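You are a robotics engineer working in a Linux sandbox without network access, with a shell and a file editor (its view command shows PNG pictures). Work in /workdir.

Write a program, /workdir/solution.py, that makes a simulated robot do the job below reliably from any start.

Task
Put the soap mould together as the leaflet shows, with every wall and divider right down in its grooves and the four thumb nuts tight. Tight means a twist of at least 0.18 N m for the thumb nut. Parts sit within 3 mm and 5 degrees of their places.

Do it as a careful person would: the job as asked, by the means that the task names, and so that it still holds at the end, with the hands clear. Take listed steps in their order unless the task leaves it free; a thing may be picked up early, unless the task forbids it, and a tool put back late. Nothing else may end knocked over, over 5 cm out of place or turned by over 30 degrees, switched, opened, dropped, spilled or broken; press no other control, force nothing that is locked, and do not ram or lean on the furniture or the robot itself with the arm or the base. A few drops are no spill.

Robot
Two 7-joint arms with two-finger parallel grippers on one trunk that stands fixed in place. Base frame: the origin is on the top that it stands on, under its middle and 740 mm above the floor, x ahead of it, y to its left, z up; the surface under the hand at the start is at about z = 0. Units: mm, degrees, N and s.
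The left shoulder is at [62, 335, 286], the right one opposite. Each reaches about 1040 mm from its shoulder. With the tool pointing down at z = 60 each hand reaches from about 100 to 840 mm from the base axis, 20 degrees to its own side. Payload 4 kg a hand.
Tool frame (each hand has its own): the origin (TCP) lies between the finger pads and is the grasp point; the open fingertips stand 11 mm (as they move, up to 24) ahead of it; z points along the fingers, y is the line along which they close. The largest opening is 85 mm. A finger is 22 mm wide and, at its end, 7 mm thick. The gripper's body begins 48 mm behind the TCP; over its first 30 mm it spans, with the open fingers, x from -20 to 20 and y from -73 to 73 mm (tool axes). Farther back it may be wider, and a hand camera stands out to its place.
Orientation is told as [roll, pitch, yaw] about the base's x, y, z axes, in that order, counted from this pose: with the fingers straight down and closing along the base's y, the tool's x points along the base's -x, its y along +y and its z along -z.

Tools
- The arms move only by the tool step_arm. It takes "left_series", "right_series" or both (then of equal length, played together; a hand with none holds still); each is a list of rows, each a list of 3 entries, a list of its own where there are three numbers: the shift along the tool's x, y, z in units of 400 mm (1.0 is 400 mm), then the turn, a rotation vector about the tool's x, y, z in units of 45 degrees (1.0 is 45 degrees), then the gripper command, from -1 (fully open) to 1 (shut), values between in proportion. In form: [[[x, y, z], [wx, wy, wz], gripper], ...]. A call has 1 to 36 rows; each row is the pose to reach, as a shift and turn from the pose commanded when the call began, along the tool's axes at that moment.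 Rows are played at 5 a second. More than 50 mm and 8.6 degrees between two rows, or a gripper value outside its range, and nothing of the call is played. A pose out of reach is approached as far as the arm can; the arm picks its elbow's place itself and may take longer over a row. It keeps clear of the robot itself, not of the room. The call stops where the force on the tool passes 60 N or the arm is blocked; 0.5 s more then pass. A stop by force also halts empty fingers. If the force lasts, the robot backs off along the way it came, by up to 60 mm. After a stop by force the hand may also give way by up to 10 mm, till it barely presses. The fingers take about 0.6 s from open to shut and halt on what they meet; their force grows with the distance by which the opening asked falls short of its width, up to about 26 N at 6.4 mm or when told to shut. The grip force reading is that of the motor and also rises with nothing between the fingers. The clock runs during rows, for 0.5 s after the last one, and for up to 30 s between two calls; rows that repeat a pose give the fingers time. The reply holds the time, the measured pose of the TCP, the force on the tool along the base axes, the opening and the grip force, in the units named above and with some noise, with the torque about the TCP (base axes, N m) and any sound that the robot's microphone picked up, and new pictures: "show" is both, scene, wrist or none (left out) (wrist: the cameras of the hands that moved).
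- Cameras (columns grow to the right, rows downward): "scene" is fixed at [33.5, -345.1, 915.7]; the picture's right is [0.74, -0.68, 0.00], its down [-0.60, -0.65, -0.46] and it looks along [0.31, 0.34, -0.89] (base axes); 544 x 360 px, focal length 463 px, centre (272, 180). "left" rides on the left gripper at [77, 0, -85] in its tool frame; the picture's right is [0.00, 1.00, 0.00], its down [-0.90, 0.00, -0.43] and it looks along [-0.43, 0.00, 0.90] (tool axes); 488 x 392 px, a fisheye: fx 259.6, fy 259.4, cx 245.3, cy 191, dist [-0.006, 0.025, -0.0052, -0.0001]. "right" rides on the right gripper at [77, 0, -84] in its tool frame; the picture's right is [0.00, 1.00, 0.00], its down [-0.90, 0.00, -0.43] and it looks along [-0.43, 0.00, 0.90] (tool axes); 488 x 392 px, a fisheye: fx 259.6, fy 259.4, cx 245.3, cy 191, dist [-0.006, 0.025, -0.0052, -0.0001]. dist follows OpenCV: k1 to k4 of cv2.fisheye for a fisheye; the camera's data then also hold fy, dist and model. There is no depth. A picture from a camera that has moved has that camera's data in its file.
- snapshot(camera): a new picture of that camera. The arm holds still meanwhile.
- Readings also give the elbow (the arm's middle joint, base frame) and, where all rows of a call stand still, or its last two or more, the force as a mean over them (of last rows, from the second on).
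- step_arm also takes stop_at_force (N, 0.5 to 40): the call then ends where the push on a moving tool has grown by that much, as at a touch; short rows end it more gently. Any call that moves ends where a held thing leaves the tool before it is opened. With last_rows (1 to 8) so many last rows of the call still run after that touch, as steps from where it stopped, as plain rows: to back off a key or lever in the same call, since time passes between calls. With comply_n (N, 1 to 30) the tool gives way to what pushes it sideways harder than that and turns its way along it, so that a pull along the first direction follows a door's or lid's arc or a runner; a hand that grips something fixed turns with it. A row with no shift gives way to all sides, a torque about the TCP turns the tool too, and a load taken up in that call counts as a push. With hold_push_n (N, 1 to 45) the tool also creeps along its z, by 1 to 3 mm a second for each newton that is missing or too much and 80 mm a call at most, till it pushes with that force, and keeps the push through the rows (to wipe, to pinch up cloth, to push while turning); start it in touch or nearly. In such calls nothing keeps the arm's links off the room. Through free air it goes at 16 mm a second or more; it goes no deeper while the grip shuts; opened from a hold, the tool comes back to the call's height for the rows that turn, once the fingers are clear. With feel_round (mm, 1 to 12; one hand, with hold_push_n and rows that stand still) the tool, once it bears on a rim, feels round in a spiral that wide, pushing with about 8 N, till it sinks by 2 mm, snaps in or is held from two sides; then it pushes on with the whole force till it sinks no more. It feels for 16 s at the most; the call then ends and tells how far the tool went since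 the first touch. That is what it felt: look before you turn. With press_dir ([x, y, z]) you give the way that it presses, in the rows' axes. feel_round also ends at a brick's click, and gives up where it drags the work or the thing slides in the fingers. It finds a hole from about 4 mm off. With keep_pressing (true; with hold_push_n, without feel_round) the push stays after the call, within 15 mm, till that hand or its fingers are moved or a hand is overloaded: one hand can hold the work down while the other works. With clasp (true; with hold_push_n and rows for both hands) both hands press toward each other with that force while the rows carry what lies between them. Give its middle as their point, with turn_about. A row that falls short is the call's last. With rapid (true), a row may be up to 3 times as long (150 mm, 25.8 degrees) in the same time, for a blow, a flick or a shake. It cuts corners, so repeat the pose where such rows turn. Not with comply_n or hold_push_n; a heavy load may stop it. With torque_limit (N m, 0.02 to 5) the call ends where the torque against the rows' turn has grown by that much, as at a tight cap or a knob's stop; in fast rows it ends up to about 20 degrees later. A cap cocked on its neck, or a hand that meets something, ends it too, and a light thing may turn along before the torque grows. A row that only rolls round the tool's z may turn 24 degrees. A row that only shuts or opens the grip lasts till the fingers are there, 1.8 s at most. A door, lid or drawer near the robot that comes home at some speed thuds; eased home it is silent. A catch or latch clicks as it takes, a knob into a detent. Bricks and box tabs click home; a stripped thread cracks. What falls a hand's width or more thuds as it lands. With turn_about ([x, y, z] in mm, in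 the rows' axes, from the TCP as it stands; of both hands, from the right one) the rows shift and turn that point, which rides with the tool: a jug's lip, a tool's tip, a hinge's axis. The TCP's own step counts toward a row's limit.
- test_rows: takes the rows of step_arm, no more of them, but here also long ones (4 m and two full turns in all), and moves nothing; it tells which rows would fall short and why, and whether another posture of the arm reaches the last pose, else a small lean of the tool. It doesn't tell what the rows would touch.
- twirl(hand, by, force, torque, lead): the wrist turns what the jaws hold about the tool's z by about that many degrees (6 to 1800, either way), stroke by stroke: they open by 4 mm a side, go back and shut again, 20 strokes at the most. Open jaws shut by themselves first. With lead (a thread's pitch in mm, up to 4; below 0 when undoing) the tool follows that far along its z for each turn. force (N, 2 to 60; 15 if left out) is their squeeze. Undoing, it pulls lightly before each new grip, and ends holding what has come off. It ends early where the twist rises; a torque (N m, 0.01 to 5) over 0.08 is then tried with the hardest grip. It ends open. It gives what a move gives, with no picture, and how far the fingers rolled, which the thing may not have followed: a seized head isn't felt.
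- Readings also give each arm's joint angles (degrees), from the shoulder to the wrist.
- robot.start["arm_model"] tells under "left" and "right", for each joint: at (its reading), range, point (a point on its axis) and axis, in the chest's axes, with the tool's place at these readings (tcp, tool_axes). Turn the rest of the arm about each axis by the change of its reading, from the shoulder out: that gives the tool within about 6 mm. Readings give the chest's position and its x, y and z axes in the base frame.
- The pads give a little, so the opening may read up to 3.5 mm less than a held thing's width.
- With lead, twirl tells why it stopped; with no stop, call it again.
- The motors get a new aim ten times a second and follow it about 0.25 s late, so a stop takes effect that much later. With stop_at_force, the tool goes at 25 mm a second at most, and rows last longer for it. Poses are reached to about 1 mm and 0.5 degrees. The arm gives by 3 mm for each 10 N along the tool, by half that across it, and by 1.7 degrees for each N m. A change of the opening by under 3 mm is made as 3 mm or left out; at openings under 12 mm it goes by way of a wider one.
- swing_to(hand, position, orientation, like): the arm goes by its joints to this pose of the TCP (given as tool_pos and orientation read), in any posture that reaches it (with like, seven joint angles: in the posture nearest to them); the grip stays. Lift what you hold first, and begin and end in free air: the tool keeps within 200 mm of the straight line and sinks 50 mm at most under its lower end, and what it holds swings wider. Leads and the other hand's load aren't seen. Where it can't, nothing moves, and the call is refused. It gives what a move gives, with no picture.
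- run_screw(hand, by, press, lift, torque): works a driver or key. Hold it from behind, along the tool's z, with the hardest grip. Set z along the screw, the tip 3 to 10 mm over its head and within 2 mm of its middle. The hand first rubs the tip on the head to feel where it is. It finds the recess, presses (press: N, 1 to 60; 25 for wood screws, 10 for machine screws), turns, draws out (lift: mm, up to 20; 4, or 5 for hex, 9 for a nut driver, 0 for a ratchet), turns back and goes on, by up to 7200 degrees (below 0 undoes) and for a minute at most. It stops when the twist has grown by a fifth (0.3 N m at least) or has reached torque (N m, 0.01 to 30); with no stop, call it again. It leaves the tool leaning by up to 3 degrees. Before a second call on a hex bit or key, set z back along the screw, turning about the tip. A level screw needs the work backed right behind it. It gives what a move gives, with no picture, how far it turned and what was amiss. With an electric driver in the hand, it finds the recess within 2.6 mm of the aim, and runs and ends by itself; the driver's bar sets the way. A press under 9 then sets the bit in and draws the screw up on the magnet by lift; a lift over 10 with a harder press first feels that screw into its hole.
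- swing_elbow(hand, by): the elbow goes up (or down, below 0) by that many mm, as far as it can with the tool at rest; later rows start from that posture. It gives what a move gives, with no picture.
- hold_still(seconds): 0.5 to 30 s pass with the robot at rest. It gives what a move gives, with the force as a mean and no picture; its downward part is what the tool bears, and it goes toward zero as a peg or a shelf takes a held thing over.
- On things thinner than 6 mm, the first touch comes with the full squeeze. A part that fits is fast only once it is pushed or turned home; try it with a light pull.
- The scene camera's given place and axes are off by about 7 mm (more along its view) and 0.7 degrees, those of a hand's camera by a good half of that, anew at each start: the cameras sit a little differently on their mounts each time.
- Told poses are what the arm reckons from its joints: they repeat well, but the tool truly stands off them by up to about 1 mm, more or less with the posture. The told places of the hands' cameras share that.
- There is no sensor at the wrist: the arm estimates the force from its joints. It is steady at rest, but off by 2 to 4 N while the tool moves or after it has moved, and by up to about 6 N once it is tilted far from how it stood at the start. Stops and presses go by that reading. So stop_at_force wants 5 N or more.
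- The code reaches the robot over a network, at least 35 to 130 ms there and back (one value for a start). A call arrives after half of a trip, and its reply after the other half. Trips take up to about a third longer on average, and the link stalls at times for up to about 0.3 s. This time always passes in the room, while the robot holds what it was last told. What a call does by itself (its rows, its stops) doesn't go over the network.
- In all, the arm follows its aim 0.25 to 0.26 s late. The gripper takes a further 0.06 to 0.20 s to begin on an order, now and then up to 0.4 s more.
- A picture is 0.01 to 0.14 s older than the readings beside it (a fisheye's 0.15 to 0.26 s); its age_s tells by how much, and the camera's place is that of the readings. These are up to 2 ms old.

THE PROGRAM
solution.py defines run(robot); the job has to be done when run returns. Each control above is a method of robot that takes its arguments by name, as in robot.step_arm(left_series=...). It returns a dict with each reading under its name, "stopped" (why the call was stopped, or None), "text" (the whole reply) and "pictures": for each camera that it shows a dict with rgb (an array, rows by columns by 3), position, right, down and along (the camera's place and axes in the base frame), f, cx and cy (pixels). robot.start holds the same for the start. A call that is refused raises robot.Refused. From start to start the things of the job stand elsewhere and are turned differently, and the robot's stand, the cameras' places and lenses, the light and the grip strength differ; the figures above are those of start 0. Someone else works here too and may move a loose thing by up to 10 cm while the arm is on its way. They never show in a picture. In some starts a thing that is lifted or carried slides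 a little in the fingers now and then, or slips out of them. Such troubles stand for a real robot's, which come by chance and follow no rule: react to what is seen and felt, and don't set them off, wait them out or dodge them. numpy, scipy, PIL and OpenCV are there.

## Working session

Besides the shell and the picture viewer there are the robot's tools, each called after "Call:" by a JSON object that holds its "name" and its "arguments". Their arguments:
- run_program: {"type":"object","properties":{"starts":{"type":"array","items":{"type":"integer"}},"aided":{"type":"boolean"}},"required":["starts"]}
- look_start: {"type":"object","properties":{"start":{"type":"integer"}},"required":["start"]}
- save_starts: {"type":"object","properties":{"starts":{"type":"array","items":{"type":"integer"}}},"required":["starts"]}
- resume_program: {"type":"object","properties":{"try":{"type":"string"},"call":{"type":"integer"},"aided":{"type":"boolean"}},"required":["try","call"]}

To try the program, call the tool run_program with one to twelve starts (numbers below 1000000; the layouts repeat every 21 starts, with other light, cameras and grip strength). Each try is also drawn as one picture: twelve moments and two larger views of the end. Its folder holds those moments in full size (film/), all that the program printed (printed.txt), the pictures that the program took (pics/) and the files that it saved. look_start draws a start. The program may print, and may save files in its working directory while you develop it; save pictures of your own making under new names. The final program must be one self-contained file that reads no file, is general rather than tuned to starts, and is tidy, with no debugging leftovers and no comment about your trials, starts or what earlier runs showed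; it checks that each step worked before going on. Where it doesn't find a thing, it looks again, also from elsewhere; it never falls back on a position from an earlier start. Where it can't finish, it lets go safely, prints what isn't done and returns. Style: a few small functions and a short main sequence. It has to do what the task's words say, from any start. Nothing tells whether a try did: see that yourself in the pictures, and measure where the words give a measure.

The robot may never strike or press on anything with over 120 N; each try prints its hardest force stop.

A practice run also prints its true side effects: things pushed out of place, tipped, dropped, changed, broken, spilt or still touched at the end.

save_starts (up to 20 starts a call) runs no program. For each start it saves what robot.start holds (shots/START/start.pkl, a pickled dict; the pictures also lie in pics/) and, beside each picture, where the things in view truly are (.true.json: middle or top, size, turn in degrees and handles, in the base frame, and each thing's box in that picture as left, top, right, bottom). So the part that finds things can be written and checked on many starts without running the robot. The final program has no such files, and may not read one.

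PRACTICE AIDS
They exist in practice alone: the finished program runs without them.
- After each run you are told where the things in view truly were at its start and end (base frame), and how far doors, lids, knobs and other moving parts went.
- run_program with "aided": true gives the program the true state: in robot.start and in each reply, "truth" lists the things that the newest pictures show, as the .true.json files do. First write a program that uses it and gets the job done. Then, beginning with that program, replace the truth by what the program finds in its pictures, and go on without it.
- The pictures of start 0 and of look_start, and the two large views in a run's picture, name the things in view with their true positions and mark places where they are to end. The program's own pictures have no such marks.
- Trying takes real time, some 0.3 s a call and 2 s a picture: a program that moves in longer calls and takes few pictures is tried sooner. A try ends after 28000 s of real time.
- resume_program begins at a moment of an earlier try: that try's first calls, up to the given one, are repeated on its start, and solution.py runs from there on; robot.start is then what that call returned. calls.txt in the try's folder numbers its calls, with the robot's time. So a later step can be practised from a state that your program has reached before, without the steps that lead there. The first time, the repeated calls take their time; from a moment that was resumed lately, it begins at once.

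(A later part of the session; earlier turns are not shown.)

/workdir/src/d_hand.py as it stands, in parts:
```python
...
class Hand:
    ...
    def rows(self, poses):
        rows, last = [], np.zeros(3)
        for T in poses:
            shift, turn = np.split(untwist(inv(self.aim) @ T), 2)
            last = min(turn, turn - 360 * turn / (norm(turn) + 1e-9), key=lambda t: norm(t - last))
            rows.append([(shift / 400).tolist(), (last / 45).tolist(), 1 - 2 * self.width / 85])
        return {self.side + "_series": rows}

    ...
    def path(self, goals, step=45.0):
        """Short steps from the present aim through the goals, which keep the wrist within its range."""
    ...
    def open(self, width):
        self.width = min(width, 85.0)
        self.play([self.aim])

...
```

Call:
{"name": "run_program", "arguments": {"starts": [0,1,3,7,13,16,2,9], "aided": true}}

```text
start 0: the program ran to its end; ended at 446 s after 234 calls; force stops 0; side effects: none; picture: runs/012_start0/film.png
truly, at the start (base frame, mm): mould base middle [405.0, 139.0, 53.0], turned -89.0 degrees; long wall middle [372.0, 369.0, 34.0], turned 1.0 degrees; end wall middle [301.0, -152.0, 34.0], turned -179.0 degrees; clamp bar middle [360.0, -259.0, 25.0], turned -89.0 degrees; long wall middle [373.0, 315.0, 34.0], turned 1.0 degrees; end wall middle [457.0, -150.0, 34.0], turned 1.0 degrees; clamp bar middle [361.0, -313.0, 25.0], turned -89.0 degrees; long divider middle [371.0, 424.0, 30.0], turned 1.0 degrees; short divider middle [306.0, -207.0, 30.0], turned 1.0 degrees; short divider middle [454.0, -205.0, 30.0], turned 1.0 degrees; short divider middle [340.0, 478.0, 30.0], turned 1.0 degrees; thumb nut middle [208.0, 270.0, 13.0], turned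 98.0 degrees; thumb nut middle [249.0, 177.0, 17.0], turned -89.0 degrees; thumb nut middle [255.0, 129.0, 17.0], turned 116.0 degrees; thumb nut middle [251.0, 47.0, 17.0], turned -89.0 degrees; mould leaflet middle [649.0, 119.0, 133.0], turned -91.0 degrees
truly, at the end (base frame, mm): mould base middle [405.0, 140.0, 53.0], turned -89.0 degrees; long wall middle [330.0, 139.0, 47.0], turned -89.0 degrees; end wall middle [407.0, 35.0, 73.0], turned 2.0 degrees; clamp bar middle [360.0, -259.0, 25.0], turned -89.0 degrees; long wall middle [478.0, 140.0, 47.0], turned -89.0 degrees; end wall middle [457.0, -150.0, 34.0], turned 1.0 degrees; clamp bar middle [361.0, -313.0, 25.0], turned -89.0 degrees; long divider middle [371.0, 424.0, 30.0], turned 1.0 degrees; short divider middle [306.0, -207.0, 30.0], turned 1.0 degrees; short divider middle [454.0, -205.0, 30.0], turned 1.0 degrees; short divider middle [340.0, 478.0, 30.0], turned 1.0 degrees; thumb nut middle [208.0, 270.0, 13.0], turned 98.0 degrees; thumb nut middle [249.0, 177.0, 17.0], turned -89.0 degrees; thumb nut middle [255.0, 129.0, 17.0], turned 116.0 degrees; thumb nut middle [251.0, 47.0, 17.0], turned -89.0 degrees; blue t-shirt middle [161.0, 672.0, 37.0], its own corners (two of the hem, then the upper outer ends) [[143.0, 630.0, 8.0], [148.0, 696.0, 7.0], [143.0, 763.0, 7.0], [204.0, 617.0, 7.0]], the middle of its top edge [171.0, 711.0, 42.0], 20% lying open
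Setback: the long wall is not right down
Setback: a long wall slipped out of the fingers
Setback: the right hand did not get where it should: None
Setback: the mould was not where it had been
Setback: the end wall is not where it was
Setback: no hand can get at the end wall
Setback: no hand can get at the end wall
Setback: no hand can get at the end wall
Setback: no hand can get at the end wall
Setback: no hand can get at the end wall
Setback: no hand can get at the end wall
Setback: no hand can get at the end wall
Setback: no hand can get at the end wall
Setback: no hand can get at the end wall
Not done: 2 x end wall, 1 x long divider, 3 x short divider, 2 x clamp bar, 4 x thumb nut

start 1: the program ran to its end; ended at 379 s after 235 calls; force stops 0; side effects: none; picture: runs/012_start1/film.png
truly, at the start (base frame, mm): mould base middle [410.0, 140.0, 53.0], turned -90.0 degrees; long wall middle [380.0, 370.0, 34.0], turned 0.0 degrees; end wall middle [302.0, -150.0, 34.0], turned -180.0 degrees; clamp bar middle [360.0, -258.0, 25.0], turned -90.0 degrees; long wall middle [380.0, 316.0, 34.0], turned 0.0 degrees; end wall middle [458.0, -150.0, 34.0], turned 0.0 degrees; clamp bar middle [360.0, -312.0, 25.0], turned -90.0 degrees; long divider middle [380.0, 425.0, 30.0], turned 0.0 degrees; short divider middle [306.0, -205.0, 30.0], turned 0.0 degrees; short divider middle [454.0, -205.0, 30.0], turned 0.0 degrees; short divider middle [350.0, 480.0, 30.0], turned 0.0 degrees; thumb nut middle [255.0, 245.0, 17.0], turned -90.0 degrees; thumb nut middle [265.0, 188.0, 17.0], turned 88.0 degrees; thumb nut middle [255.0, 115.0, 17.0], turned -90.0 degrees; thumb nut middle [255.0, 50.0, 17.0], turned -90.0 degrees; mould leaflet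 middle [643.0, 125.0, 133.0], turned -90.0 degrees
truly, at the end (base frame, mm): mould base middle [410.0, 140.0, 53.0], turned -90.0 degrees; long wall middle [481.0, 139.0, 49.0], turned 90.0 degrees; end wall middle [302.0, -150.0, 34.0], turned 180.0 degrees; clamp bar middle [360.0, -258.0, 25.0], turned -90.0 degrees; long wall middle [339.0, 140.0, 46.0], turned -90.0 degrees; end wall middle [458.0, -150.0, 34.0], turned 0.0 degrees; clamp bar middle [360.0, -312.0, 25.0], turned -90.0 degrees; long divider middle [380.0, 425.0, 30.0], turned 0.0 degrees; short divider middle [306.0, -205.0, 30.0], turned 0.0 degrees; short divider middle [454.0, -205.0, 30.0], turned 0.0 degrees; short divider middle [350.0, 480.0, 30.0], turned 0.0 degrees; thumb nut middle [255.0, 245.0, 17.0], turned -90.0 degrees; thumb nut middle [265.0, 188.0, 17.0], turned 88.0 degrees; thumb nut middle [255.0, 115.0, 17.0], turned -90.0 degrees; thumb nut middle [255.0, 50.0, 17.0], turned -90.0 degrees; blue t-shirt middle [160.0, 672.0, 37.0], its own corners (two of the hem, then the upper outer ends) [[142.0, 630.0, 8.0], [147.0, 696.0, 7.0], [143.0, 763.0, 7.0], [204.0, 617.0, 7.0]], the middle of its top edge [171.0, 711.0, 42.0], 20% lying open
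Setback: the long wall is not right down
Setback: the long wall does not show clearly
Setback: the long wall is not where it was
Setback: the long wall is not where it was
Setback: the long wall does not show clearly
Setback: the long wall is not where it was
Setback: the long wall does not show clearly
Setback: no hand can get at the long wall
Setback: no hand can get at the long wall
Setback: no hand can get at the long wall
Setback: no hand can get at the long wall
Setback: no hand can get at the long wall
Not done: 1 x long wall, 2 x end wall, 1 x long divider, 3 x short divider, 2 x clamp bar, 4 x thumb nut

start 3: the program ran to its end; ended at 314 s after 173 calls; force stops 0; side effects: none; picture: runs/012_start3/film.png
truly, at the start (base frame, mm): mould base middle [310.0, 140.0, 53.0], turned -90.0 degrees; long wall middle [280.0, 370.0, 34.0], turned 0.0 degrees; end wall middle [202.0, -150.0, 34.0], turned 180.0 degrees; clamp bar middle [260.0, -258.0, 25.0], turned -90.0 degrees; long wall middle [280.0, 316.0, 34.0], turned 0.0 degrees; end wall middle [358.0, -150.0, 34.0], turned 0.0 degrees; clamp bar middle [260.0, -312.0, 25.0], turned -90.0 degrees; long divider middle [280.0, 425.0, 30.0], turned 0.0 degrees; short divider middle [206.0, -205.0, 30.0], turned 0.0 degrees; short divider middle [354.0, -205.0, 30.0], turned 0.0 degrees; short divider middle [250.0, 480.0, 30.0], turned 0.0 degrees; thumb nut middle [121.0, 259.0, 12.0], turned 93.0 degrees; thumb nut middle [142.0, 208.0, 17.0], turned -108.0 degrees; thumb nut middle [121.0, 117.0, 12.0], turned 85.0 degrees; thumb nut middle [132.0, 57.0, 17.0], turned 22.0 degrees; mould leaflet middle [548.0, 163.0, 133.0], turned -90.0 degrees
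truly, at the end (base frame, mm): mould base middle [310.0, 140.0, 53.0], turned -90.0 degrees; long wall middle [238.0, 140.0, 46.0], turned -90.0 degrees; end wall middle [310.0, 244.0, 46.0], turned -180.0 degrees; clamp bar middle [260.0, -258.0, 25.0], turned -90.0 degrees; long wall middle [381.0, 140.0, 46.0], turned 90.0 degrees; end wall middle [309.0, 36.0, 52.0], turned 0.0 degrees; clamp bar middle [260.0, -312.0, 25.0], turned -90.0 degrees; long divider middle [280.0, 425.0, 30.0], turned 0.0 degrees; short divider middle [206.0, -205.0, 30.0], turned 0.0 degrees; short divider middle [354.0, -205.0, 30.0], turned 0.0 degrees; short divider middle [250.0, 480.0, 30.0], turned 0.0 degrees; thumb nut middle [121.0, 259.0, 12.0], turned 93.0 degrees; thumb nut middle [142.0, 208.0, 17.0], turned -108.0 degrees; thumb nut middle [121.0, 117.0, 12.0], turned 84.0 degrees; thumb nut middle [132.0, 57.0, 17.0], turned 22.0 degrees; mould leaflet middle [548.0, 163.0, 133.0], turned -90.0 degrees
Setback: the end wall is not right down
Setback: no hand can get at the end wall
Setback: no hand can get at the end wall
Setback: no hand can get at the end wall
Setback: no hand can get at the end wall
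Setback: no hand can get at the end wall
Setback: no hand can get at the end wall
Setback: no hand can get at the end wall
Setback: no hand can get at the end wall
Setback: no hand can get at the end wall
Setback: no hand can get at the end wall
Setback: no hand can get at the end wall
Setback: no hand can get at the end wall
Setback: no hand can get at the end wall
Not done: 1 x end wall, 1 x long divider, 3 x short divider, 2 x clamp bar, 4 x thumb nut

start 7: the program ran to its end; ended at 558 s after 298 calls; force stops 0; side effects: none; picture: runs/012_start7/film.png
truly, at the start (base frame, mm): mould base middle [403.0, 141.0, 53.0], turned -90.0 degrees; long wall middle [372.0, 371.0, 34.0], turned 0.0 degrees; end wall middle [297.0, -149.0, 34.0], turned -180.0 degrees; clamp bar middle [356.0, -257.0, 25.0], turned -90.0 degrees; long wall middle [372.0, 317.0, 34.0], turned 0.0 degrees; end wall middle [453.0, -148.0, 34.0], turned 0.0 degrees; clamp bar middle [356.0, -311.0, 25.0], turned -90.0 degrees; long divider middle [372.0, 426.0, 30.0], turned 0.0 degrees; short divider middle [302.0, -204.0, 30.0], turned 0.0 degrees; short divider middle [450.0, -203.0, 30.0], turned 0.0 degrees; short divider middle [341.0, 481.0, 30.0], turned 0.0 degrees; thumb nut middle [226.0, 245.0, 17.0], turned 124.0 degrees; thumb nut middle [248.0, 180.0, 17.0], turned -90.0 degrees; thumb nut middle [231.0, 111.0, 17.0], turned -177.0 degrees; thumb nut middle [249.0, 50.0, 17.0], turned -90.0 degrees; mould leaflet middle [645.0, 82.0, 133.0], turned -89.0 degrees
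truly, at the end (base frame, mm): mould base middle [403.0, 141.0, 53.0], turned -89.0 degrees; long wall middle [474.0, 142.0, 46.0], turned 91.0 degrees; end wall middle [403.0, 245.0, 46.0], turned -179.0 degrees; clamp bar middle [404.0, 37.0, 77.0], turned -89.0 degrees; long wall middle [332.0, 140.0, 46.0], turned -89.0 degrees; end wall middle [404.0, 37.0, 46.0], turned 1.0 degrees; clamp bar middle [401.0, 245.0, 77.0], turned -89.0 degrees; long divider middle [403.0, 141.0, 48.0], turned -90.0 degrees; short divider middle [403.0, 141.0, 48.0], turned 1.0 degrees; short divider middle [404.0, 91.0, 48.0], turned 1.0 degrees; short divider middle [403.0, 191.0, 48.0], turned 1.0 degrees; thumb nut middle [226.0, 245.0, 17.0], turned 124.0 degrees; thumb nut middle [248.0, 180.0, 17.0], turned -90.0 degrees; thumb nut middle [231.0, 111.0, 17.0], turned -177.0 degrees; thumb nut middle [249.0, 50.0, 17.0], turned -90.0 degrees; blue t-shirt middle [161.0, 672.0, 37.0], its own corners (two of the hem, then the upper outer ends) [[143.0, 630.0, 8.0], [148.0, 696.0, 7.0], [143.0, 763.0, 7.0], [204.0, 617.0, 7.0]], the middle of its top edge [171.0, 711.0, 42.0], 20% lying open
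Setback: the right hand did not get where it should: None
Setback: the clamp bar is not where it was
Setback: no hand can get at the clamp bar
Setback: no hand can get at the clamp bar
Setback: no hand can get at the clamp bar
Setback: no hand can get at the clamp bar
Setback: no hand can get at the clamp bar
Setback: no hand can get at the clamp bar
Setback: no hand can get at the clamp bar
Setback: no hand can get at the clamp bar
Setback: no hand can get at the clamp bar
Setback: no hand can get at the clamp bar
Not done: 1 x clamp bar, 4 x thumb nut

start 13: the program ran to its end; ended at 1174 s after 452 calls; force stops 0; side effects: mould nut2 is still touched; picture: runs/012_start13/film.png
truly, at the start (base frame, mm): mould base middle [410.0, 140.0, 53.0], turned -90.0 degrees; long wall middle [380.0, 370.0, 34.0], turned 0.0 degrees; end wall middle [302.0, -150.0, 34.0], turned 180.0 degrees; clamp bar middle [360.0, -258.0, 25.0], turned -90.0 degrees; long wall middle [380.0, 316.0, 34.0], turned 0.0 degrees; end wall middle [458.0, -150.0, 34.0], turned 0.0 degrees; clamp bar middle [360.0, -312.0, 25.0], turned -90.0 degrees; long divider middle [380.0, 425.0, 30.0], turned 0.0 degrees; short divider middle [306.0, -205.0, 30.0], turned 0.0 degrees; short divider middle [454.0, -205.0, 30.0], turned 0.0 degrees; short divider middle [350.0, 480.0, 30.0], turned 0.0 degrees; thumb nut middle [238.0, 230.0, 17.0], turned -107.0 degrees; thumb nut middle [255.0, 180.0, 17.0], turned -90.0 degrees; thumb nut middle [255.0, 115.0, 17.0], turned -90.0 degrees; thumb nut middle [255.0, 50.0, 17.0], turned -90.0 degrees; mould board middle [380.0, 95.0, 11.0], turned -90.0 degrees
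truly, at the end (base frame, mm): mould base middle [408.0, 140.0, 53.0], turned -90.0 degrees; long wall middle [480.0, 140.0, 46.0], turned 90.0 degrees; end wall middle [409.0, 245.0, 46.0], turned 180.0 degrees; clamp bar middle [406.0, 36.0, 92.0], turned -90.0 degrees; long wall middle [337.0, 141.0, 46.0], turned -90.0 degrees; end wall middle [409.0, 36.0, 46.0], turned 0.0 degrees; clamp bar middle [408.0, 244.0, 87.0], turned -90.0 degrees; long divider middle [409.0, 141.0, 48.0], turned -90.0 degrees; short divider middle [408.0, 91.0, 48.0], turned 0.0 degrees; short divider middle [409.0, 140.0, 48.0], turned 0.0 degrees; short divider middle [409.0, 191.0, 48.0], turned 0.0 degrees; thumb nut middle [314.0, 244.0, 90.0], turned -85.0 degrees; thumb nut middle [507.0, 37.0, 162.0], turned 143.0 degrees; thumb nut middle [255.0, 115.0, 17.0], turned -90.0 degrees; thumb nut middle [314.0, 36.0, 89.0], turned 58.0 degrees; mould leaflet middle [645.0, 95.0, 133.0], turned -90.0 degrees
Setback: the long wall is not where it was
Setback: the right hand did not get where it should: None
Setback: the right hand did not get where it should: None
Setback: the right hand did not get where it should: None
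Setback: the right hand did not get where it should: None
Setback: the right hand did not get where it should: None
Setback: the right hand did not get where it should: None
Setback: the right hand did not get where it should: None
Setback: the right hand did not get where it should: None
Setback: the right hand did not get where it should: None
Setback: the right hand did not get where it should: None
Setback: the right hand did not get where it should: None
Setback: the right hand did not get where it should: None
Not done: 2 x thumb nut
Setback: there is no place to set the thumb nut down
Setback: the right hand did not get where it should: None
Setback: there is no place to set the thumb nut down
Setback: there is no place to set the thumb nut down

start 16: the program ran to its end; ended at 19 s after 17 calls; force stops 0; side effects: none; picture: runs/012_start16/film.png
truly, at the start (base frame, mm): mould base middle [410.0, 140.0, 53.0], turned -90.0 degrees; long wall middle [380.0, 370.0, 34.0], turned 0.0 degrees; end wall middle [302.0, -150.0, 34.0], turned 180.0 degrees; clamp bar middle [360.0, -258.0, 25.0], turned -90.0 degrees; long wall middle [380.0, 316.0, 34.0], turned 0.0 degrees; end wall middle [458.0, -150.0, 34.0], turned 0.0 degrees; clamp bar middle [360.0, -312.0, 25.0], turned -90.0 degrees; long divider middle [380.0, 425.0, 30.0], turned 0.0 degrees; short divider middle [306.0, -205.0, 30.0], turned 0.0 degrees; short divider middle [454.0, -205.0, 30.0], turned 0.0 degrees; short divider middle [350.0, 480.0, 30.0], turned 0.0 degrees; thumb nut middle [255.0, 245.0, 17.0], turned -90.0 degrees; thumb nut middle [255.0, 180.0, 17.0], turned -90.0 degrees; thumb nut middle [248.0, 99.0, 17.0], turned 56.0 degrees; thumb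 nut middle [255.0, 50.0, 17.0], turned -90.0 degrees; mould leaflet middle [647.0, 100.0, 133.0], turned -90.0 degrees
truly, at the end (base frame, mm): mould base middle [410.0, 140.0, 53.0], turned -90.0 degrees; long wall middle [380.0, 370.0, 34.0], turned 0.0 degrees; end wall middle [302.0, -150.0, 34.0], turned 180.0 degrees; clamp bar middle [360.0, -258.0, 25.0], turned -90.0 degrees; long wall middle [380.0, 316.0, 34.0], turned 0.0 degrees; end wall middle [458.0, -150.0, 34.0], turned 0.0 degrees; clamp bar middle [360.0, -312.0, 25.0], turned -90.0 degrees; long divider middle [380.0, 425.0, 30.0], turned 0.0 degrees; short divider middle [306.0, -205.0, 30.0], turned 0.0 degrees; short divider middle [454.0, -205.0, 30.0], turned 0.0 degrees; short divider middle [350.0, 480.0, 30.0], turned 0.0 degrees; thumb nut middle [255.0, 245.0, 17.0], turned -90.0 degrees; thumb nut middle [255.0, 180.0, 17.0], turned -90.0 degrees; thumb nut middle [248.0, 99.0, 17.0], turned 56.0 degrees; thumb nut middle [255.0, 50.0, 17.0], turned -90.0 degrees; blue t-shirt middle [161.0, 672.0, 37.0], its own corners (two of the hem, then the upper outer ends) [[143.0, 630.0, 8.0], [148.0, 696.0, 7.0], [143.0, 763.0, 7.0], [204.0, 617.0, 7.0]], the middle of its top edge [171.0, 711.0, 42.0], 20% lying open
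Setback: the right hand did not get where it should: None
Setback: the right hand did not get where it should: None
Setback: the right hand did not get where it should: None
Setback: the right hand did not get where it should: None
Setback: the right hand did not get where it should: None
Setback: the right hand did not get where it should: None
Setback: the right hand did not get where it should: None
Setback: the right hand did not get where it should: None
Setback: the right hand did not get where it should: None
Setback: the right hand did not get where it should: None
Setback: the right hand did not get where it should: None
Setback: the right hand did not get where it should: None
Not done: 2 x long wall, 2 x end wall, 1 x long divider, 3 x short divider, 2 x clamp bar, 4 x thumb nut
Setback: the right hand did not get where it should: None
Setback: the right hand did not get where it should: None
Setback: the right hand did not get where it should: None
Setback: the right hand did not get where it should: None

start 2: the program ran to its end; ended at 1341 s after 437 calls; force stops 0; side effects: mould nut4 is still touched; picture: runs/012_start2/film.png
truly, at the start (base frame, mm): mould base middle [410.0, 140.0, 53.0], turned -90.0 degrees; long wall middle [383.0, 357.0, 34.0], turned -177.0 degrees; end wall middle [302.0, -150.0, 34.0], turned 180.0 degrees; clamp bar middle [360.0, -258.0, 25.0], turned -90.0 degrees; long wall middle [380.0, 316.0, 34.0], turned 0.0 degrees; end wall middle [458.0, -150.0, 34.0], turned 0.0 degrees; clamp bar middle [360.0, -312.0, 25.0], turned -90.0 degrees; long divider middle [380.0, 425.0, 30.0], turned 0.0 degrees; short divider middle [306.0, -205.0, 30.0], turned 0.0 degrees; short divider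 middle [454.0, -205.0, 30.0], turned 0.0 degrees; short divider middle [350.0, 480.0, 30.0], turned 0.0 degrees; thumb nut middle [255.0, 245.0, 17.0], turned -90.0 degrees; thumb nut middle [255.0, 180.0, 17.0], turned -90.0 degrees; thumb nut middle [255.0, 115.0, 17.0], turned -90.0 degrees; thumb nut middle [255.0, 50.0, 17.0], turned -90.0 degrees; mould leaflet middle [651.0, 76.0, 133.0], turned -90.0 degrees
truly, at the end (base frame, mm): mould base middle [410.0, 140.0, 53.0], turned -90.0 degrees; long wall middle [481.0, 140.0, 46.0], turned 90.0 degrees; end wall middle [410.0, 36.0, 46.0], turned 0.0 degrees; clamp bar middle [409.0, 245.0, 89.0], turned -90.0 degrees; long wall middle [339.0, 140.0, 46.0], turned -90.0 degrees; end wall middle [411.0, 244.0, 46.0], turned 180.0 degrees; clamp bar middle [410.0, 37.0, 77.0], turned -90.0 degrees; long divider middle [410.0, 140.0, 48.0], turned -90.0 degrees; short divider middle [410.0, 90.0, 48.0], turned 0.0 degrees; short divider middle [410.0, 140.0, 48.0], turned 0.0 degrees; short divider middle [410.0, 190.0, 48.0], turned 0.0 degrees; thumb nut middle [315.0, 37.0, 91.0], turned -120.0 degrees; thumb nut middle [317.0, 245.0, 90.0], turned -177.0 degrees; thumb nut middle [503.0, 36.0, 91.0], turned -116.0 degrees; thumb nut middle [504.0, 247.0, 161.0], turned -36.0 degrees; mould leaflet middle [651.0, 76.0, 133.0], turned -90.0 degrees
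Setback: the left hand did not get where it should: None
Setback: the thumb nut did not go in
Setback: there is no place to set the thumb nut down
Setback: there is no place to set the thumb nut down
Setback: there is no place to set the thumb nut down
Setback: there is no place to set the thumb nut down
Setback: there is no place to set the thumb nut down
Setback: there is no place to set the thumb nut down
Setback: there is no place to set the thumb nut down
Setback: there is no place to set the thumb nut down
Setback: there is no place to set the thumb nut down
Setback: there is no place to set the thumb nut down
Not done: 1 x thumb nut
Setback: there is no place to set the thumb nut down
Setback: there is no place to set the thumb nut down
Setback: there is no place to set the thumb nut down
Setback: there is no place to set the thumb nut down

start 9: the program ran to its end; ended at 629 s after 359 calls; force stops 0; side effects: none; picture: runs/012_start9/film.png
truly, at the start (base frame, mm): mould base middle [408.0, 134.0, 53.0], turned -91.0 degrees; long wall middle [381.0, 365.0, 34.0], turned -1.0 degrees; end wall middle [297.0, -154.0, 34.0], turned 179.0 degrees; clamp bar middle [353.0, -263.0, 25.0], turned -91.0 degrees; long wall middle [381.0, 311.0, 34.0], turned -1.0 degrees; end wall middle [453.0, -156.0, 34.0], turned -1.0 degrees; clamp bar middle [352.0, -317.0, 25.0], turned -91.0 degrees; long divider middle [382.0, 420.0, 30.0], turned -1.0 degrees; short divider middle [300.0, -209.0, 30.0], turned -1.0 degrees; short divider middle [448.0, -211.0, 30.0], turned -1.0 degrees; short divider middle [353.0, 475.0, 30.0], turned -1.0 degrees; thumb nut middle [222.0, 254.0, 12.0], turned 145.0 degrees; thumb nut middle [234.0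, 161.0, 17.0], turned 52.0 degrees; thumb nut middle [213.0, 91.0, 13.0], turned -85.0 degrees; thumb nut middle [252.0, 46.0, 17.0], turned -91.0 degrees; mould leaflet middle [645.0, 95.0, 133.0], turned -90.0 degrees
truly, at the end (base frame, mm): mould base middle [408.0, 134.0, 53.0], turned -91.0 degrees; long wall middle [480.0, 133.0, 46.0], turned 89.0 degrees; end wall middle [410.0, 238.0, 46.0], turned 179.0 degrees; clamp bar middle [410.0, 237.0, 77.0], turned -91.0 degrees; long wall middle [337.0, 135.0, 46.0], turned -91.0 degrees; end wall middle [407.0, 30.0, 46.0], turned -1.0 degrees; clamp bar middle [408.0, 30.0, 77.0], turned -91.0 degrees; long divider middle [409.0, 134.0, 48.0], turned -91.0 degrees; short divider middle [408.0, 84.0, 48.0], turned -1.0 degrees; short divider middle [409.0, 134.0, 48.0], turned 0.0 degrees; short divider middle [409.0, 183.0, 48.0], turned -1.0 degrees; thumb nut middle [222.0, 254.0, 12.0], turned 146.0 degrees; thumb nut middle [234.0, 161.0, 17.0], turned 52.0 degrees; thumb nut middle [213.0, 91.0, 13.0], turned -85.0 degrees; thumb nut middle [252.0, 46.0, 17.0], turned -91.0 degrees; blue t-shirt middle [161.0, 672.0, 37.0], its own corners (two of the hem, then the upper outer ends) [[143.0, 630.0, 8.0], [148.0, 696.0, 7.0], [143.0, 763.0, 7.0], [204.0, 617.0, 7.0]], the middle of its top edge [171.0, 711.0, 42.0], 20% lying open
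Setback: the right hand did not get where it should: None
Setback: the clamp bar is not where it was
Setback: a clamp bar is not in sight
Setback: a clamp bar is not in sight
Setback: no hand can get at the clamp bar
Setback: no hand can get at the clamp bar
Setback: no hand can get at the clamp bar
Setback: no hand can get at the clamp bar
Setback: no hand can get at the clamp bar
Setback: no hand can get at the clamp bar
Setback: no hand can get at the clamp bar
Setback: no hand can get at the clamp bar
Not done: 1 x clamp bar, 4 x thumb nut
```

```bash
cd /workdir; cat > dev/calls.py <<'E'
import sys,pickle,numpy as np
sys.path.insert(0,'/workdir/dev')
def load(run):
    f=open(f'/workdir/runs/{run}/log.pkl','rb'); out=[]
    while True:
        try: out.append(pickle.load(f))
        except EOFError: return out
if __name__=='__main__':
    from off import *
    for l in load(sys.argv[1]):
        if l['kind']=='call' and int(sys.argv[2])<=l['n']<=int(sys.argv[3]):
            a=l['args']; r=l['reply']; side=a.get('hand') or ('left' if 'left_series' in a else 'right'); rows=a.get(side+'_series',[])
            if l['name']=='test_rows': print(l['n'],'test',side,r['text'][:150]); continue
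            print(l['n'],r['t'],l['name'],side,len(rows),'rows',{k:v for k,v in a.items() if 'series' not in k},'last',(np.r_[np.array(rows[-1][0])*400,np.array(rows[-1][1])*45].round(1) if rows else ''),'->',r[side+'_tool_pos'],r[side+'_orientation'],'w',r[side+'_width'],'F',r[side+'_ft_force'],*(['J',np.round(r[side+'_joint angles'])] if len(sys.argv)>4 else []),[x for x in r['text'].split('\n') if not x.startswith(('left_','right_','t:','chest'))])
E
python3 dev/calls.py 012_start16 1 3 j; grep -B3 "did not get where" runs/012_start{7,9,0,2}/diag.txt | cut -c1-220
```

```text
1 2.6 step_arm right 22 rows {} last [174.8 -48.8 -24.2  -0.2   0.2 180.2] -> [483.4, -431.3, 264.8] [0.1, -0.3, -72.0] w 85.1 F [-0.1, 0.4, 1.8] J [  28.   69.  121.   92.  -64.  117. -175.] ['right hand out of reach, approached as far as the arm can: row 10 (row 10: joint 6, 7 at its end (1 is at the shoulder); short by 8.0 mm and 10.0 degrees)', "right joints allow a turn about the tool's z of: [0.0, -360.0]"]
2 3.4 step_arm right 14 rows {} last [   4.6 -107.2  -15.4    0.4    0.1  108. ] -> [481.8, -432.3, 264.9] [0.1, -0.2, -72.4] w 85.1 F [0.0, 1.0, 1.5] J [  28.   69.  121.   93.  -64.  117. -176.] ['right hand out of reach, approached as far as the arm can: row 1 (row 1: joint 6, 7 at its end (1 is at the shoulder); short by 7.0 mm and 7.0 degrees)', "right joints allow a turn about the tool's z of: [0.0, -360.0]"]
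3 4.1 step_arm right 14 rows {} last [   4.3 -105.4  -15.3    0.3    0.   107.6] -> [480.6, -432.4, 264.5] [0.0, -0.2, -72.4] w 85.1 F [0.0, 0.5, 1.7] J [  28.   69.  121.   93.  -64.  117. -175.] ['right hand out of reach, approached as far as the arm can: row 1 (row 1: joint 6, 7 at its end (1 is at the shoulder); short by 6.0 mm and 7.0 degrees)', "right joints allow a turn about the tool's z of: [0.0, -360.0]"]
runs/012_start7/diag.txt- 278  506.3      step_arm right {'stop_at_force': 7} pos [400.1, 244.5, 94.8] F [0.1, 1.4, 0.2] M [-0.11, 0.09, 0.14] w 24.0 | stopped in row 19 (right hand): the force on the tool changed by as 
runs/012_start7/diag.txt- 279  523.5      step_arm right {'hold_push_n': 8, 'feel_round': 3, 'press_dir': [-0.0, -0.0, 1.0]} pos [399.0, 244.9, 94.3] F [1.6, 0.2, 6.2] M [-0.06, 0.0, -0.18] w 24.0 | None | ["right joints
runs/012_start7/diag.txt- 279  523.5      let go at [  -1.1  104.3   60.1 -179.7    0.3] F [1.6, 0.2, 6.2] w 24.0
runs/012_start7/diag.txt: 281  525.9      MISHAP in put the right hand did not get where it should: None
--
runs/012_start9/diag.txt- 273  465.0      mould [273] q 0.87 moved [ 0.1  0.1 -0.1] TRUE d=[ 0.5  1.7 -0. ] dyaw -0 tilt 0
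runs/012_start9/diag.txt- 273  465.0      -> refine clamp bar [273] q 0.65 moved [ 0.  -0.   0.2 -0.   0.  -0. ] TRUE d=[ 3.2  0.4 -1.3] dyaw -0 tilt 0
runs/012_start9/diag.txt- 275  471.2      let go at [   0.3  104.3   51.  -179.9    0.1] F [-1.7, -1.5, 5.9] w 24.1
runs/012_start9/diag.txt: 277  474.2      MISHAP in put the right hand did not get where it should: None
--
runs/012_start0/diag.txt- 172  322.3      -> refine end wall [172] q 0.74 moved [-0.  0. -0. -0. -0. -0.] TRUE d=[-0.   0.8  0.1] dyaw 0 tilt 0
runs/012_start0/diag.txt- 174  326.4      step_arm right {'stop_at_force': 7} pos [406.2, 36.4, 112.8] F [-0.8, 1.0, 0.6] M [-0.07, 0.07, 0.35] w 11.9 | stopped in row 11 (right hand): the force on the tool changed by as
runs/012_start0/diag.txt- 175  343.6      step_arm right {'hold_push_n': 8, 'feel_round': 3, 'press_dir': [0.0052359638314195805, -0.0, 0.9999862922474269]} pos [406.5, 40.1, 112.6] F [-0.4, 0.6, 5.9] M [0.11, 0.0, 0.12]
runs/012_start0/diag.txt: 176  344.4      MISHAP in put the right hand did not get where it should: None
--
runs/012_start2/diag.txt- 422 1296.3      -> refine thumb nut [422] q 0.96 moved [-0.7  0.   0.7  0.2  0.7  0. ] TRUE d=[-2.5  1.5 -2.9] dyaw 0 tilt 1
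runs/012_start2/diag.txt- 424 1299.4      step_arm left {'stop_at_force': 7} pos [504.8, 242.1, 128.4] F [-1.9, 0.9, 0.8] M [-0.31, -0.36, -0.04] w 25.9 | stopped in row 7 (left hand): the force on the tool changed by as
runs/012_start2/diag.txt- 425 1317.2      step_arm left {'hold_push_n': 8, 'feel_round': 3, 'press_dir': [0.01745240643728351, 0.02442845701358059, 0.9995492304021265]} pos [497.6, 246.3, 121.5] F [-2.6, -4.3, 5.3] M [-0
runs/012_start2/diag.txt: 426 1317.9      MISHAP in put the left hand did not get where it should: None
```

```bash
cd /workdir; python3 - <<'E'
import pickle,numpy as np
for n in range(21):
    d=pickle.load(open(f'shots/{n}/start.pkl','rb'))
    print(n,*[(np.round(d[s+'_tool_pos']).astype(int).tolist(),round(d[s+'_orientation'][2]),np.round(d[s+'_joint angles']).astype(int).tolist()) for s in('left','right')])
d=pickle.load(open('shots/16/start.pkl','rb')); print(d['arm_model']['right'])
E
python3 dev/calls.py 012_start9 274 279 j | cut -c1-400;  python3 dev/calls.py 012_start0 173 177 j| cut -c1-450
```

```text
0 ([453, 79, 322], 0, [19, 23, -20, 76, 8, 82, 141]) ([402, -223, 280], 0, [-35, 22, -71, 100, 22, 73, 139])
1 ([451, 92, 258], 0, [10, 26, -32, 86, 14, 72, 136]) ([415, -199, 354], 0, [-26, 18, -63, 86, 16, 85, 143])
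2 ([451, 89, 276], 0, [13, 25, -28, 84, 12, 74, 138]) ([475, -264, 318], 0, [-36, 34, -78, 85, 33, 87, 139])
3 ([447, 108, 256], 0, [8, 25, -32, 89, 13, 70, 138]) ([474, -266, 267], 0, [-28, 26, -55, 92, 22, 73, 150])
4 ([453, 83, 310], 0, [18, 23, -21, 78, 8, 80, 141]) ([452, -301, 322], 0, [-46, 35, -86, 89, 35, 89, 140])
5 ([453, 75, 349], 0, [20, 23, -20, 71, 8, 87, 141]) ([463, -284, 339], 0, [-41, 32, -80, 84, 31, 90, 143])
6 ([440, 132, 347], 0, [7, 18, -29, 79, 9, 85, 144]) ([486, -243, 321], 0, [-27, 30, -64, 82, 26, 85, 144])
7 ([444, 122, 264], 0, [8, 22, -30, 90, 12, 71, 141]) ([486, -243, 250], 0, [-26, 32, -60, 91, 29, 74, 142])
8 ([454, 74, 349], 0, [20, 23, -20, 71, 8, 87, 141]) ([458, -293, 261], 0, [-44, 42, -86, 96, 42, 83, 132])
9 ([441, 130, 295], 0, [1, 22, -38, 87, 14, 76, 140]) ([515, -264, 288], 0, [-30, 39, -72, 81, 36, 86, 140])
10 ([434, 150, 293], 0, [-1, 19, -36, 90, 12, 75, 143]) ([448, -308, 334], 0, [-48, 34, -87, 88, 34, 90, 142])
11 ([444, 119, 337], 0, [8, 20, -31, 79, 10, 83, 142]) ([473, -269, 328], 0, [-37, 33, -77, 84, 32, 88, 141])
12 ([448, 102, 261], 0, [12, 24, -27, 88, 11, 71, 140]) ([456, -297, 296], 0, [-45, 38, -87, 92, 38, 86, 136])
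13 ([434, 152, 256], 0, [-7, 23, -45, 95, 17, 69, 138]) ([477, -260, 283], 0, [-34, 33, -71, 89, 32, 80, 140])
14 ([439, 135, 300], 0, [7, 19, -28, 87, 9, 76, 144]) ([479, -257, 264], 0, [-33, 35, -71, 91, 34, 78, 138])
15 ([369, 74, 354], 0, [26, 13, -17, 83, 4, 84, 137]) ([415, -198, 341], 0, [-30, 22, -71, 88, 21, 84, 138])
16 ([451, 88, 297], 0, [13, 24, -28, 81, 12, 78, 138]) ([555, -411, 255], 0, [20, 34, 51, 80, -27, 79, -148])
17 ([440, 132, 260], 0, [6, 22, -30, 92, 11, 70, 142]) ([467, -278, 328], 0, [-40, 33, -80, 85, 32, 89, 141])
18 ([372, 60, 300], 0, [35, 15, -7, 90, 2, 75, 137]) ([451, -304, 282], 0, [-47, 40, -89, 95, 40, 86, 134])
19 ([439, 137, 256], 0, [0, 23, -39, 93, 15, 70, 138]) ([418, -193, 323], 0, [-23, 19, -59, 91, 16, 80, 142])
20 ([446, 110, 256], 0, [12, 23, -26, 89, 11, 70, 141]) ([451, -304, 273], 0, [-46, 41, -89, 96, 41, 85, 133])
{'at': [20.08, 34.48, 51.37, 79.57, -26.64, 78.63, -148.26], 'range': [[-175.0, 175.0], [-126.0, 126.0], [-175.0, 175.0], [2.0, 145.0], [-175.0, 175.0], [-117.0, 117.0], [-175.0, 175.0]], 'point': [[60.0, -330.0, -128.3], [61.8, -335.0, 0.0], [175.9, -300.1, 173.5], [290.2, -254.1, 344.1], [466.8, -355.8, 299.9], [555.4, -410.0, 278.9], [555.1, -410.2, 111.5]], 'axis': [[0.0, 0.0, 1.0], [-0.3433, 0.9392, 0.0], [-0.5316, -0.1943, -0.8244], [0.3906, 0.8074, -0.4422], [-0.8354, 0.5127, 0.1983], [0.5225, 0.8526, -0.003], [0.0026, 0.002, 1.0]], 'slides': [False, False, False, False, False, False, False], 'tcp': [554.7, -410.4, -30.6], 'tool_axes': [[-1.0, -0.0042, 0.0026], [-0.0042, 1.0, -0.0019], [-0.0026, -0.002, -1.0]]}
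274 466.2 step_arm right 1 rows {} last [0.1 0.  4.1 0.1 0.  0.1] -> [408.8, 236.4, 133.3] [0.1, 0.1, 179.3] w 24.1 F [-1.7, -1.5, -0.4] J [ 47.  63. -40.  42.  35.  83. -73.] ["right joints allow a turn about the tool's z of: [110.0, -260.0]"]
275 471.2 step_arm right 22 rows {'stop_at_force': 7} last [-0.1  0.  42.7  0.   0.   0. ] -> [409.0, 236.6, 95.2] [0.1, 0.2, 179.3] w 24.1 F [-1.7, -1.5, 5.9] J [ 46.  65. -40.  46.  37.  78. -75.] ["right joints allow a turn about the tool's z of: [110.0, -260.0]"]
276 472.7 step_arm right 1 rows {} last [-0.  0.  0. -0.  0. -0.] -> [409.1, 236.4, 95.0] [0.1, 0.2, 179.3] w 36.0 F [-1.9, -1.2, 1.5] J [ 46.  65. -40.  46.  37.  78. -75.] ["right joints allow a turn about the tool's z of: [110.0, -260.0]"]
277 474.2 step_arm right 1 rows {} last [  0.2   0.1 -45.    0.   -0.   -0. ] -> [409.3, 236.3, 135.3] [-0.1, 0.0, 179.3] w 36.0 F [-1.4, -0.8, 0.3] J [ 46.  63. -40.  43.  36.  83. -74.] ["right joints allow a turn about the tool's z of: [110.0, -260.0]"]
278 475.2 step_arm right 1 rows {} last [ -0.   -0.1 -39.7  -0.    0.   -0. ] -> [408.6, 236.6, 176.0] [-0.2, 0.1, 179.3] w 36.0 F [-1.3, -0.6, -0.1] J [ 48.  61. -40.  38.  34.  88. -72.] ["right joints allow a turn about the tool's z of: [110.0, -250.0]"]
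279 480.0 step_arm right 16 rows {} last [ -20.5  696.5 -106.3   -0.1   -0.    -0.7] -> [378.1, -459.4, 281.4] [0.1, -0.2, 179.8] w 36.0 F [-1.0, -1.9, 0.1] J [-72.  15. -60. 103.  14.  71.   7.] ["right joints allow a turn about the tool's z of: [190.0, -230.0]"]
173 323.6 step_arm right 1 rows {} last [-0.2  0.1  3.8 -0.  -0.  -0. ] -> [406.5, 35.9, 126.5] [0.0, -0.2, 1.0] w 11.9 F [-0.5, -0.8, 0.1] J [ 11.  61. -75.  88.  60.  78.  89.] ["right joints allow a turn about the tool's z of: [360.0, -90.0]"]
174 326.4 step_arm right 34 rows {'stop_at_force': 7} last [ 0.5  0.2 66.9  0.  -0.   0. ] -> [406.2, 36.4, 112.8] [0.0, -0.3, 1.0] w 11.9 F [-0.8, 1.0, 0.6] J [ 11.  62. -74.  89.  61.  76.  88.] ["right joints allow a turn about the tool's z of: [360.0, -90.0]", "stopped in row 11 (right hand): the force on the tool changed by as much as was asked; the commanded pose now lies on the row's line, as far along as the tool got"]
175 343.6 step_arm right 3 rows {'hold_push_n': 8, 'feel_round': 3, 'press_dir': [0.0052359638314195805, -0.0, 0.9999862922474269]} last [ 0.  0. -0.  0.  0.  0.] -> [406.5, 40.1, 112.6] [0.0, -0.6, 0.8] w 11.9 F [-0.4, 0.6, 5.9] J [ 12.  60. -72.  89.  59.  75.  89.] ["right joints allow a turn about the tool's z of: [360.0, -90.0]", 'the right tool went since the first touch: [0.3, 3.7, -0.4]']
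176 344.4 step_arm right 1 rows {} last [ -0.1  -0.  -20.   -0.    0.   -0. ] -> [405.7, 38.3, 127.7] [-0.2, -0.4, 1.2] w 11.9 F [-2.0, 0.6, -0.4] J [ 12.  59. -72.  88.  58.  76.  90.] ["right joints allow a turn about the tool's z of: [360.0, -90.0]"]
177 345.4 step_arm right 2 rows {} last [ -0.3  -0.2 -47.3  -0.    0.   -0. ] -> [405.7, 39.0, 175.5] [-0.2, -0.4, 1.2] w 11.9 F [0.2, 0.1, -0.9] J [ 12.  55. -75.  84.  54.  81.  93.] ["right joints allow a turn about the tool's z of: [360.0, -90.0]"]
```

```bash
cd /workdir; awk '/install thumb nut/{f=1} f' runs/012_start2/diag.txt | sed -e 's/"\(right\|left\) joints allow[^"]*"//; s/{.hand.: .\(right\|left\)., //' | cut -c1-330 | grep -vE "choose_pick|search|mould \[" | head -62
```

```text
 283  486.3  install thumb nut 4 setbacks 0
 283  486.3    pick thumb nut [254.7 180.2  16.8 171.7   1.4] fallen
 288  493.7      -> relocate [ 253.2  180.1   17.  -174.5    0. ] TRUE d=[ 1.8 -0.1 -0. ] dyaw 0 tilt 0
 292  500.8      -> grasp width 27.6 off [0.  0.  0.6 0.  0.1 0. ]
 295  503.0    put right [ -94.  104.   70. -165.    0.] roll 66
 297  504.8      -> refine thumb nut [297] q 0.91 moved [-3.6  0.4  2.7  0.2 -0.9  0. ] TRUE d=[ 0.7 -0.2 -2.9] dyaw 0 tilt 0
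 299  506.8      -> refine thumb nut [299] q 0.94 moved [-0.   0.1  0.1  0.4 -0.4  0. ] TRUE d=[ 1.  -0.4 -2.6] dyaw 0 tilt 1
 301  510.5      step_arm right {'stop_at_force': 7} pos [310.8, 243.4, 122.0] F [-0.7, 1.1, 2.8] M [-0.26, -0.1, 0.09] w 27.6 | stopped in row 10 (right hand): the force on the tool changed by as much as was asked; the commanded pose now lies on the row's line, as far along as the tool got | []
 302  520.8      step_arm right {'hold_push_n': 8, 'feel_round': 3, 'press_dir': [-0.026176948307873146, 0.0104681956973678, 0.9996025131301581]} pos [312.5, 243.2, 113.4] F [-0.2, 1.9, 2.8] M [-0.34, 0.08, 0.08] w 25.9 | stopped in row 3 (right hand): it sank and bears again, or is held from two sides; the commanded pose is now
 302  520.8      let go at [ -92.3  103.9   72.2 -165.2    0.5] F [-0.2, 1.9, 2.8] w 25.9
 304  522.5    misfit
 308  526.4      -> refine thumb nut [306, 308] q 0.85 moved [-0.4 -0.2  2.1 -0.1 -1.4 -0.3] TRUE d=[ 1.   0.3 -2.1] dyaw 0 tilt 0
 308  526.4    -> misfit [-0.4 -0.2  2.1 -0.1 -1.4 -0. ]
 308  526.4  tighten [ -94.  104.   70. -165.    0.]
 309  526.4    misfit
 313  532.5      -> refine thumb nut [311, 313] q 0.87 moved [-0.  -0.9  2.5  0.9 -0.8 -1. ] TRUE d=[ 1.5 -0.5 -2.5] dyaw 0 tilt 0
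 313  532.5    -> misfit [-0.  -0.9  2.5  0.9 -0.8 -0. ]
 315  586.6    twirl right 'by': 720, 'lead': 1.0, 'torque': 0.3} pos [316.3, 244.8, 111.8] F [-0.9, 0.5, 1.0] M [-0.15, -0.16, 0.0] w 42.0 | None | ['fingers rolled: 720.0', 'strokes: 5']
 316  644.6    twirl right 'by': 720, 'lead': 1.0, 'torque': 0.3} pos [315.8, 244.4, 110.0] F [-0.9, 0.5, 2.7] M [-0.07, -0.22, -0.06] w 39.1 | None | ['fingers rolled: 720.0', 'strokes: 5']
 317  703.4    twirl right 'by': 720, 'lead': 1.0, 'torque': 0.3} pos [315.3, 244.7, 109.0] F [0.1, -1.2, 2.3] M [0.27, 0.01, 0.09] w 39.1 | None | ['fingers rolled: 720.0', 'strokes: 5']
 318  764.4    twirl right 'by': 720, 'lead': 1.0, 'torque': 0.3} pos [316.4, 246.0, 106.6] F [0.1, 1.3, 0.7] M [-0.2, 0.09, -0.08] w 39.1 | the twist at the wrist rose to the torque asked for | ['fingers rolled: 432.0', 'strokes: 7']
 319  775.8    twirl right 'by': 720, 'lead': 1.0, 'torque': 0.3} pos [317.2, 246.3, 106.7] F [-1.8, -0.5, 0.8] M [-0.05, -0.29, 0.17] w 39.1 | the twist at the wrist rose to the torque asked for | ['fingers rolled: 2.0', 'strokes: 2']
 320  776.6    misfit
 324  781.1      -> refine thumb nut [322, 324] q 0.83 moved [-0.3 -0.9  1.2  1.2 -0.8 -1.5] TRUE d=[ 1.4 -0.6 -2.2] dyaw 0 tilt 0
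 324  781.1    -> misfit [-0.3 -0.9  1.2  1.2 -0.8 -0. ]
 324  781.1  install thumb nut 3 setbacks 0
 324  781.1    pick thumb nut [254.4 245.6  16.7  87.7   3.1] fallen
 329  787.9      -> relocate [ 252.7  244.8   18.3 -145.     6.7] TRUE d=[ 2.3  0.2 -1.3] dyaw 0 tilt 0
 333  795.2      -> grasp width 25.9 off [-0.7  0.  -0.4  0.  -0.1  0. ]
 336  797.4    put right [ -94. -104.   70. -165.    0.] roll 56
 338  800.0      -> refine thumb nut [338] q 0.86 moved [-2.9  0.4  1.5 -2.   5.9  0. ] TRUE d=[ 0.8 -0.5 -1.9] dyaw 0 tilt 6
 340  801.8      -> refine thumb nut [340] q 0.89 moved [ 0.2 -0.  -0.2  0.4 -0.3 -0. ] TRUE d=[ 0.9 -0.2 -1.9] dyaw 0 tilt 1
 342  805.2      step_arm right {'stop_at_force': 7} pos [311.8, 37.3, 124.0] F [-0.7, -1.1, 2.8] M [0.0, -0.15, 0.15] w 25.9 | stopped in row 9 (right hand): the force on the tool changed by as much as was asked; the commanded pose now lies on the row's line, as far along as the tool got | []
 343  809.8      step_arm right {'hold_push_n': 8, 'feel_round': 3, 'press_dir': [0.09931974974363901, -0.027783582134332283, 0.9946676127604871]} pos [314.6, 37.2, 116.0] F [-0.3, 1.8, 2.5] M [-0.28, -0.32, 0.05] w 25.9 | stopped in row 3 (right hand): it sank and bears again, or is held from two sides; the commanded pose is no
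 343  809.8      let go at [ -91.2 -104.2   72.  -165.1    0.8] F [-0.3, 1.8, 2.5] w 25.9
 345  811.5    misfit
 349  815.3      -> refine thumb nut [347, 349] q 0.79 moved [-0.2 -0.   1.9 -0.3 -1.9  0.5] TRUE d=[ 1.1 -0.2 -1.9] dyaw 0 tilt 0
 349  815.3    -> misfit [-0.2 -0.   1.9 -0.3 -1.9  0. ]
 349  815.3  tighten [ -94. -104.   70. -165.    0.]
 350  815.3    misfit
 354  820.9      -> refine thumb nut [352, 354] q 0.94 moved [-0.3 -0.6  2.9  0.2 -0.8  1.2] TRUE d=[ 0.9 -0.7 -2.9] dyaw 0 tilt 0
 354  820.9    -> misfit [-0.3 -0.6  2.9  0.2 -0.8  0. ]
 356  875.0    twirl right 'by': 720, 'lead': 1.0, 'torque': 0.3} pos [315.1, 36.5, 112.9] F [0.1, 1.3, 1.0] M [-0.37, 0.11, -0.09] w 39.1 | None | ['fingers rolled: 720.0', 'strokes: 5']
 357  933.6    twirl right 'by': 720, 'lead': 1.0, 'torque': 0.3} pos [314.9, 36.6, 110.6] F [1.8, -1.0, 0.5] M [0.14, 0.34, 0.05] w 39.1 | None | ['fingers rolled: 720.0', 'strokes: 5']
 358  992.1    twirl right 'by': 720, 'lead': 1.0, 'torque': 0.3} pos [314.8, 36.3, 108.5] F [-0.7, -0.4, 1.6] M [-0.05, -0.15, -0.23] w 39.1 | None | ['fingers rolled: 720.0', 'strokes: 5']
 359 1004.0    twirl right 'by': 720, 'lead': 1.0, 'torque': 0.3} pos [314.5, 36.4, 108.0] F [0.8, 0.2, 0.6] M [-0.02, 0.14, 0.15] w 39.1 | the twist at the wrist rose to the torque asked for | ['fingers rolled: 11.0', 'strokes: 2']
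 360 1024.6    twirl right 'by': 720, 'lead': 1.0, 'torque': 0.3} pos [314.3, 36.4, 108.1] F [1.2, 1.0, 1.4] M [-0.19, 0.06, 0.04] w 39.1 | the twist at the wrist rose to the torque asked for | ['fingers rolled: 1.0', 'strokes: 2']
 361 1025.5    misfit
 365 1029.5      -> refine thumb nut [363, 365] q 0.90 moved [-0.1 -0.6  2.4 -0.1 -1.2  1.8] TRUE d=[ 1.6 -0.4 -2.4] dyaw 0 tilt 0
 365 1029.5    -> misfit [-0.1 -0.6  2.4 -0.1 -1.2  0. ]
 365 1029.5  install thumb nut 2 setbacks 0
 365 1029.5    pick thumb nut [254.7 115.1  16.9  32.7   0.9] fallen
 370 1034.9      -> relocate [253.5 115.4  19.6 -93.2   1.5] TRUE d=[ 1.5 -0.4 -2.6] dyaw 0 tilt 0
 374 1041.6      -> grasp width 25.9 off [ 0.6  0.   0.4  0.  -0.1  0. ]
 377 1043.8    put right [  94. -104.   70. -135.    0.] roll 10
 379 1046.5      -> refine thumb nut [379] q 0.81 moved [-0.8  0.5 -0.8  1.7  1.   0. ] TRUE d=[ 1.6 -0.5 -2.1] dyaw 0 tilt 3
 381 1048.5      -> refine thumb nut [381] q 0.76 moved [ 0.2 -0.  -0.2 -0.1 -0.6 -0. ] TRUE d=[ 1.9 -0.8 -1.1] dyaw 0 tilt 1
 383 1052.2      step_arm right {'stop_at_force': 7} pos [500.6, 36.6, 124.7] F [-1.6, -1.1, 2.0] M [0.06, -0.13, 0.02] w 25.9 | stopped in row 10 (right hand): the force on the tool changed by as much as was asked; the commanded pose now lies on the row's line, as far along as the tool got | []
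 384 1059.3      step_arm right {'hold_push_n': 8, 'feel_round': 3, 'press_dir': [0.012217000835247174, 0.03315270400630537, 0.9993756266327802]} pos [503.7, 36.3, 116.8] F [-1.8, 1.6, 3.8] M [-0.02, -0.33, 0.23] w 25.9 | stopped in row 3 (right hand): it sank and bears again, or is held from two sides; the commanded pose is now
 384 1059.3      let go at [  97.2 -104.4   71.5 -134.9    0.4] F [-1.8, 1.6, 3.8] w 25.9
 386 1061.0    misfit
 390 1064.7      -> refine thumb nut [388, 390] q 0.93 moved [-0.5  0.6  2.4  0.1 -1.1  0.1] TRUE d=[ 1.2 -0.5 -2.4] dyaw 0 tilt 0
```

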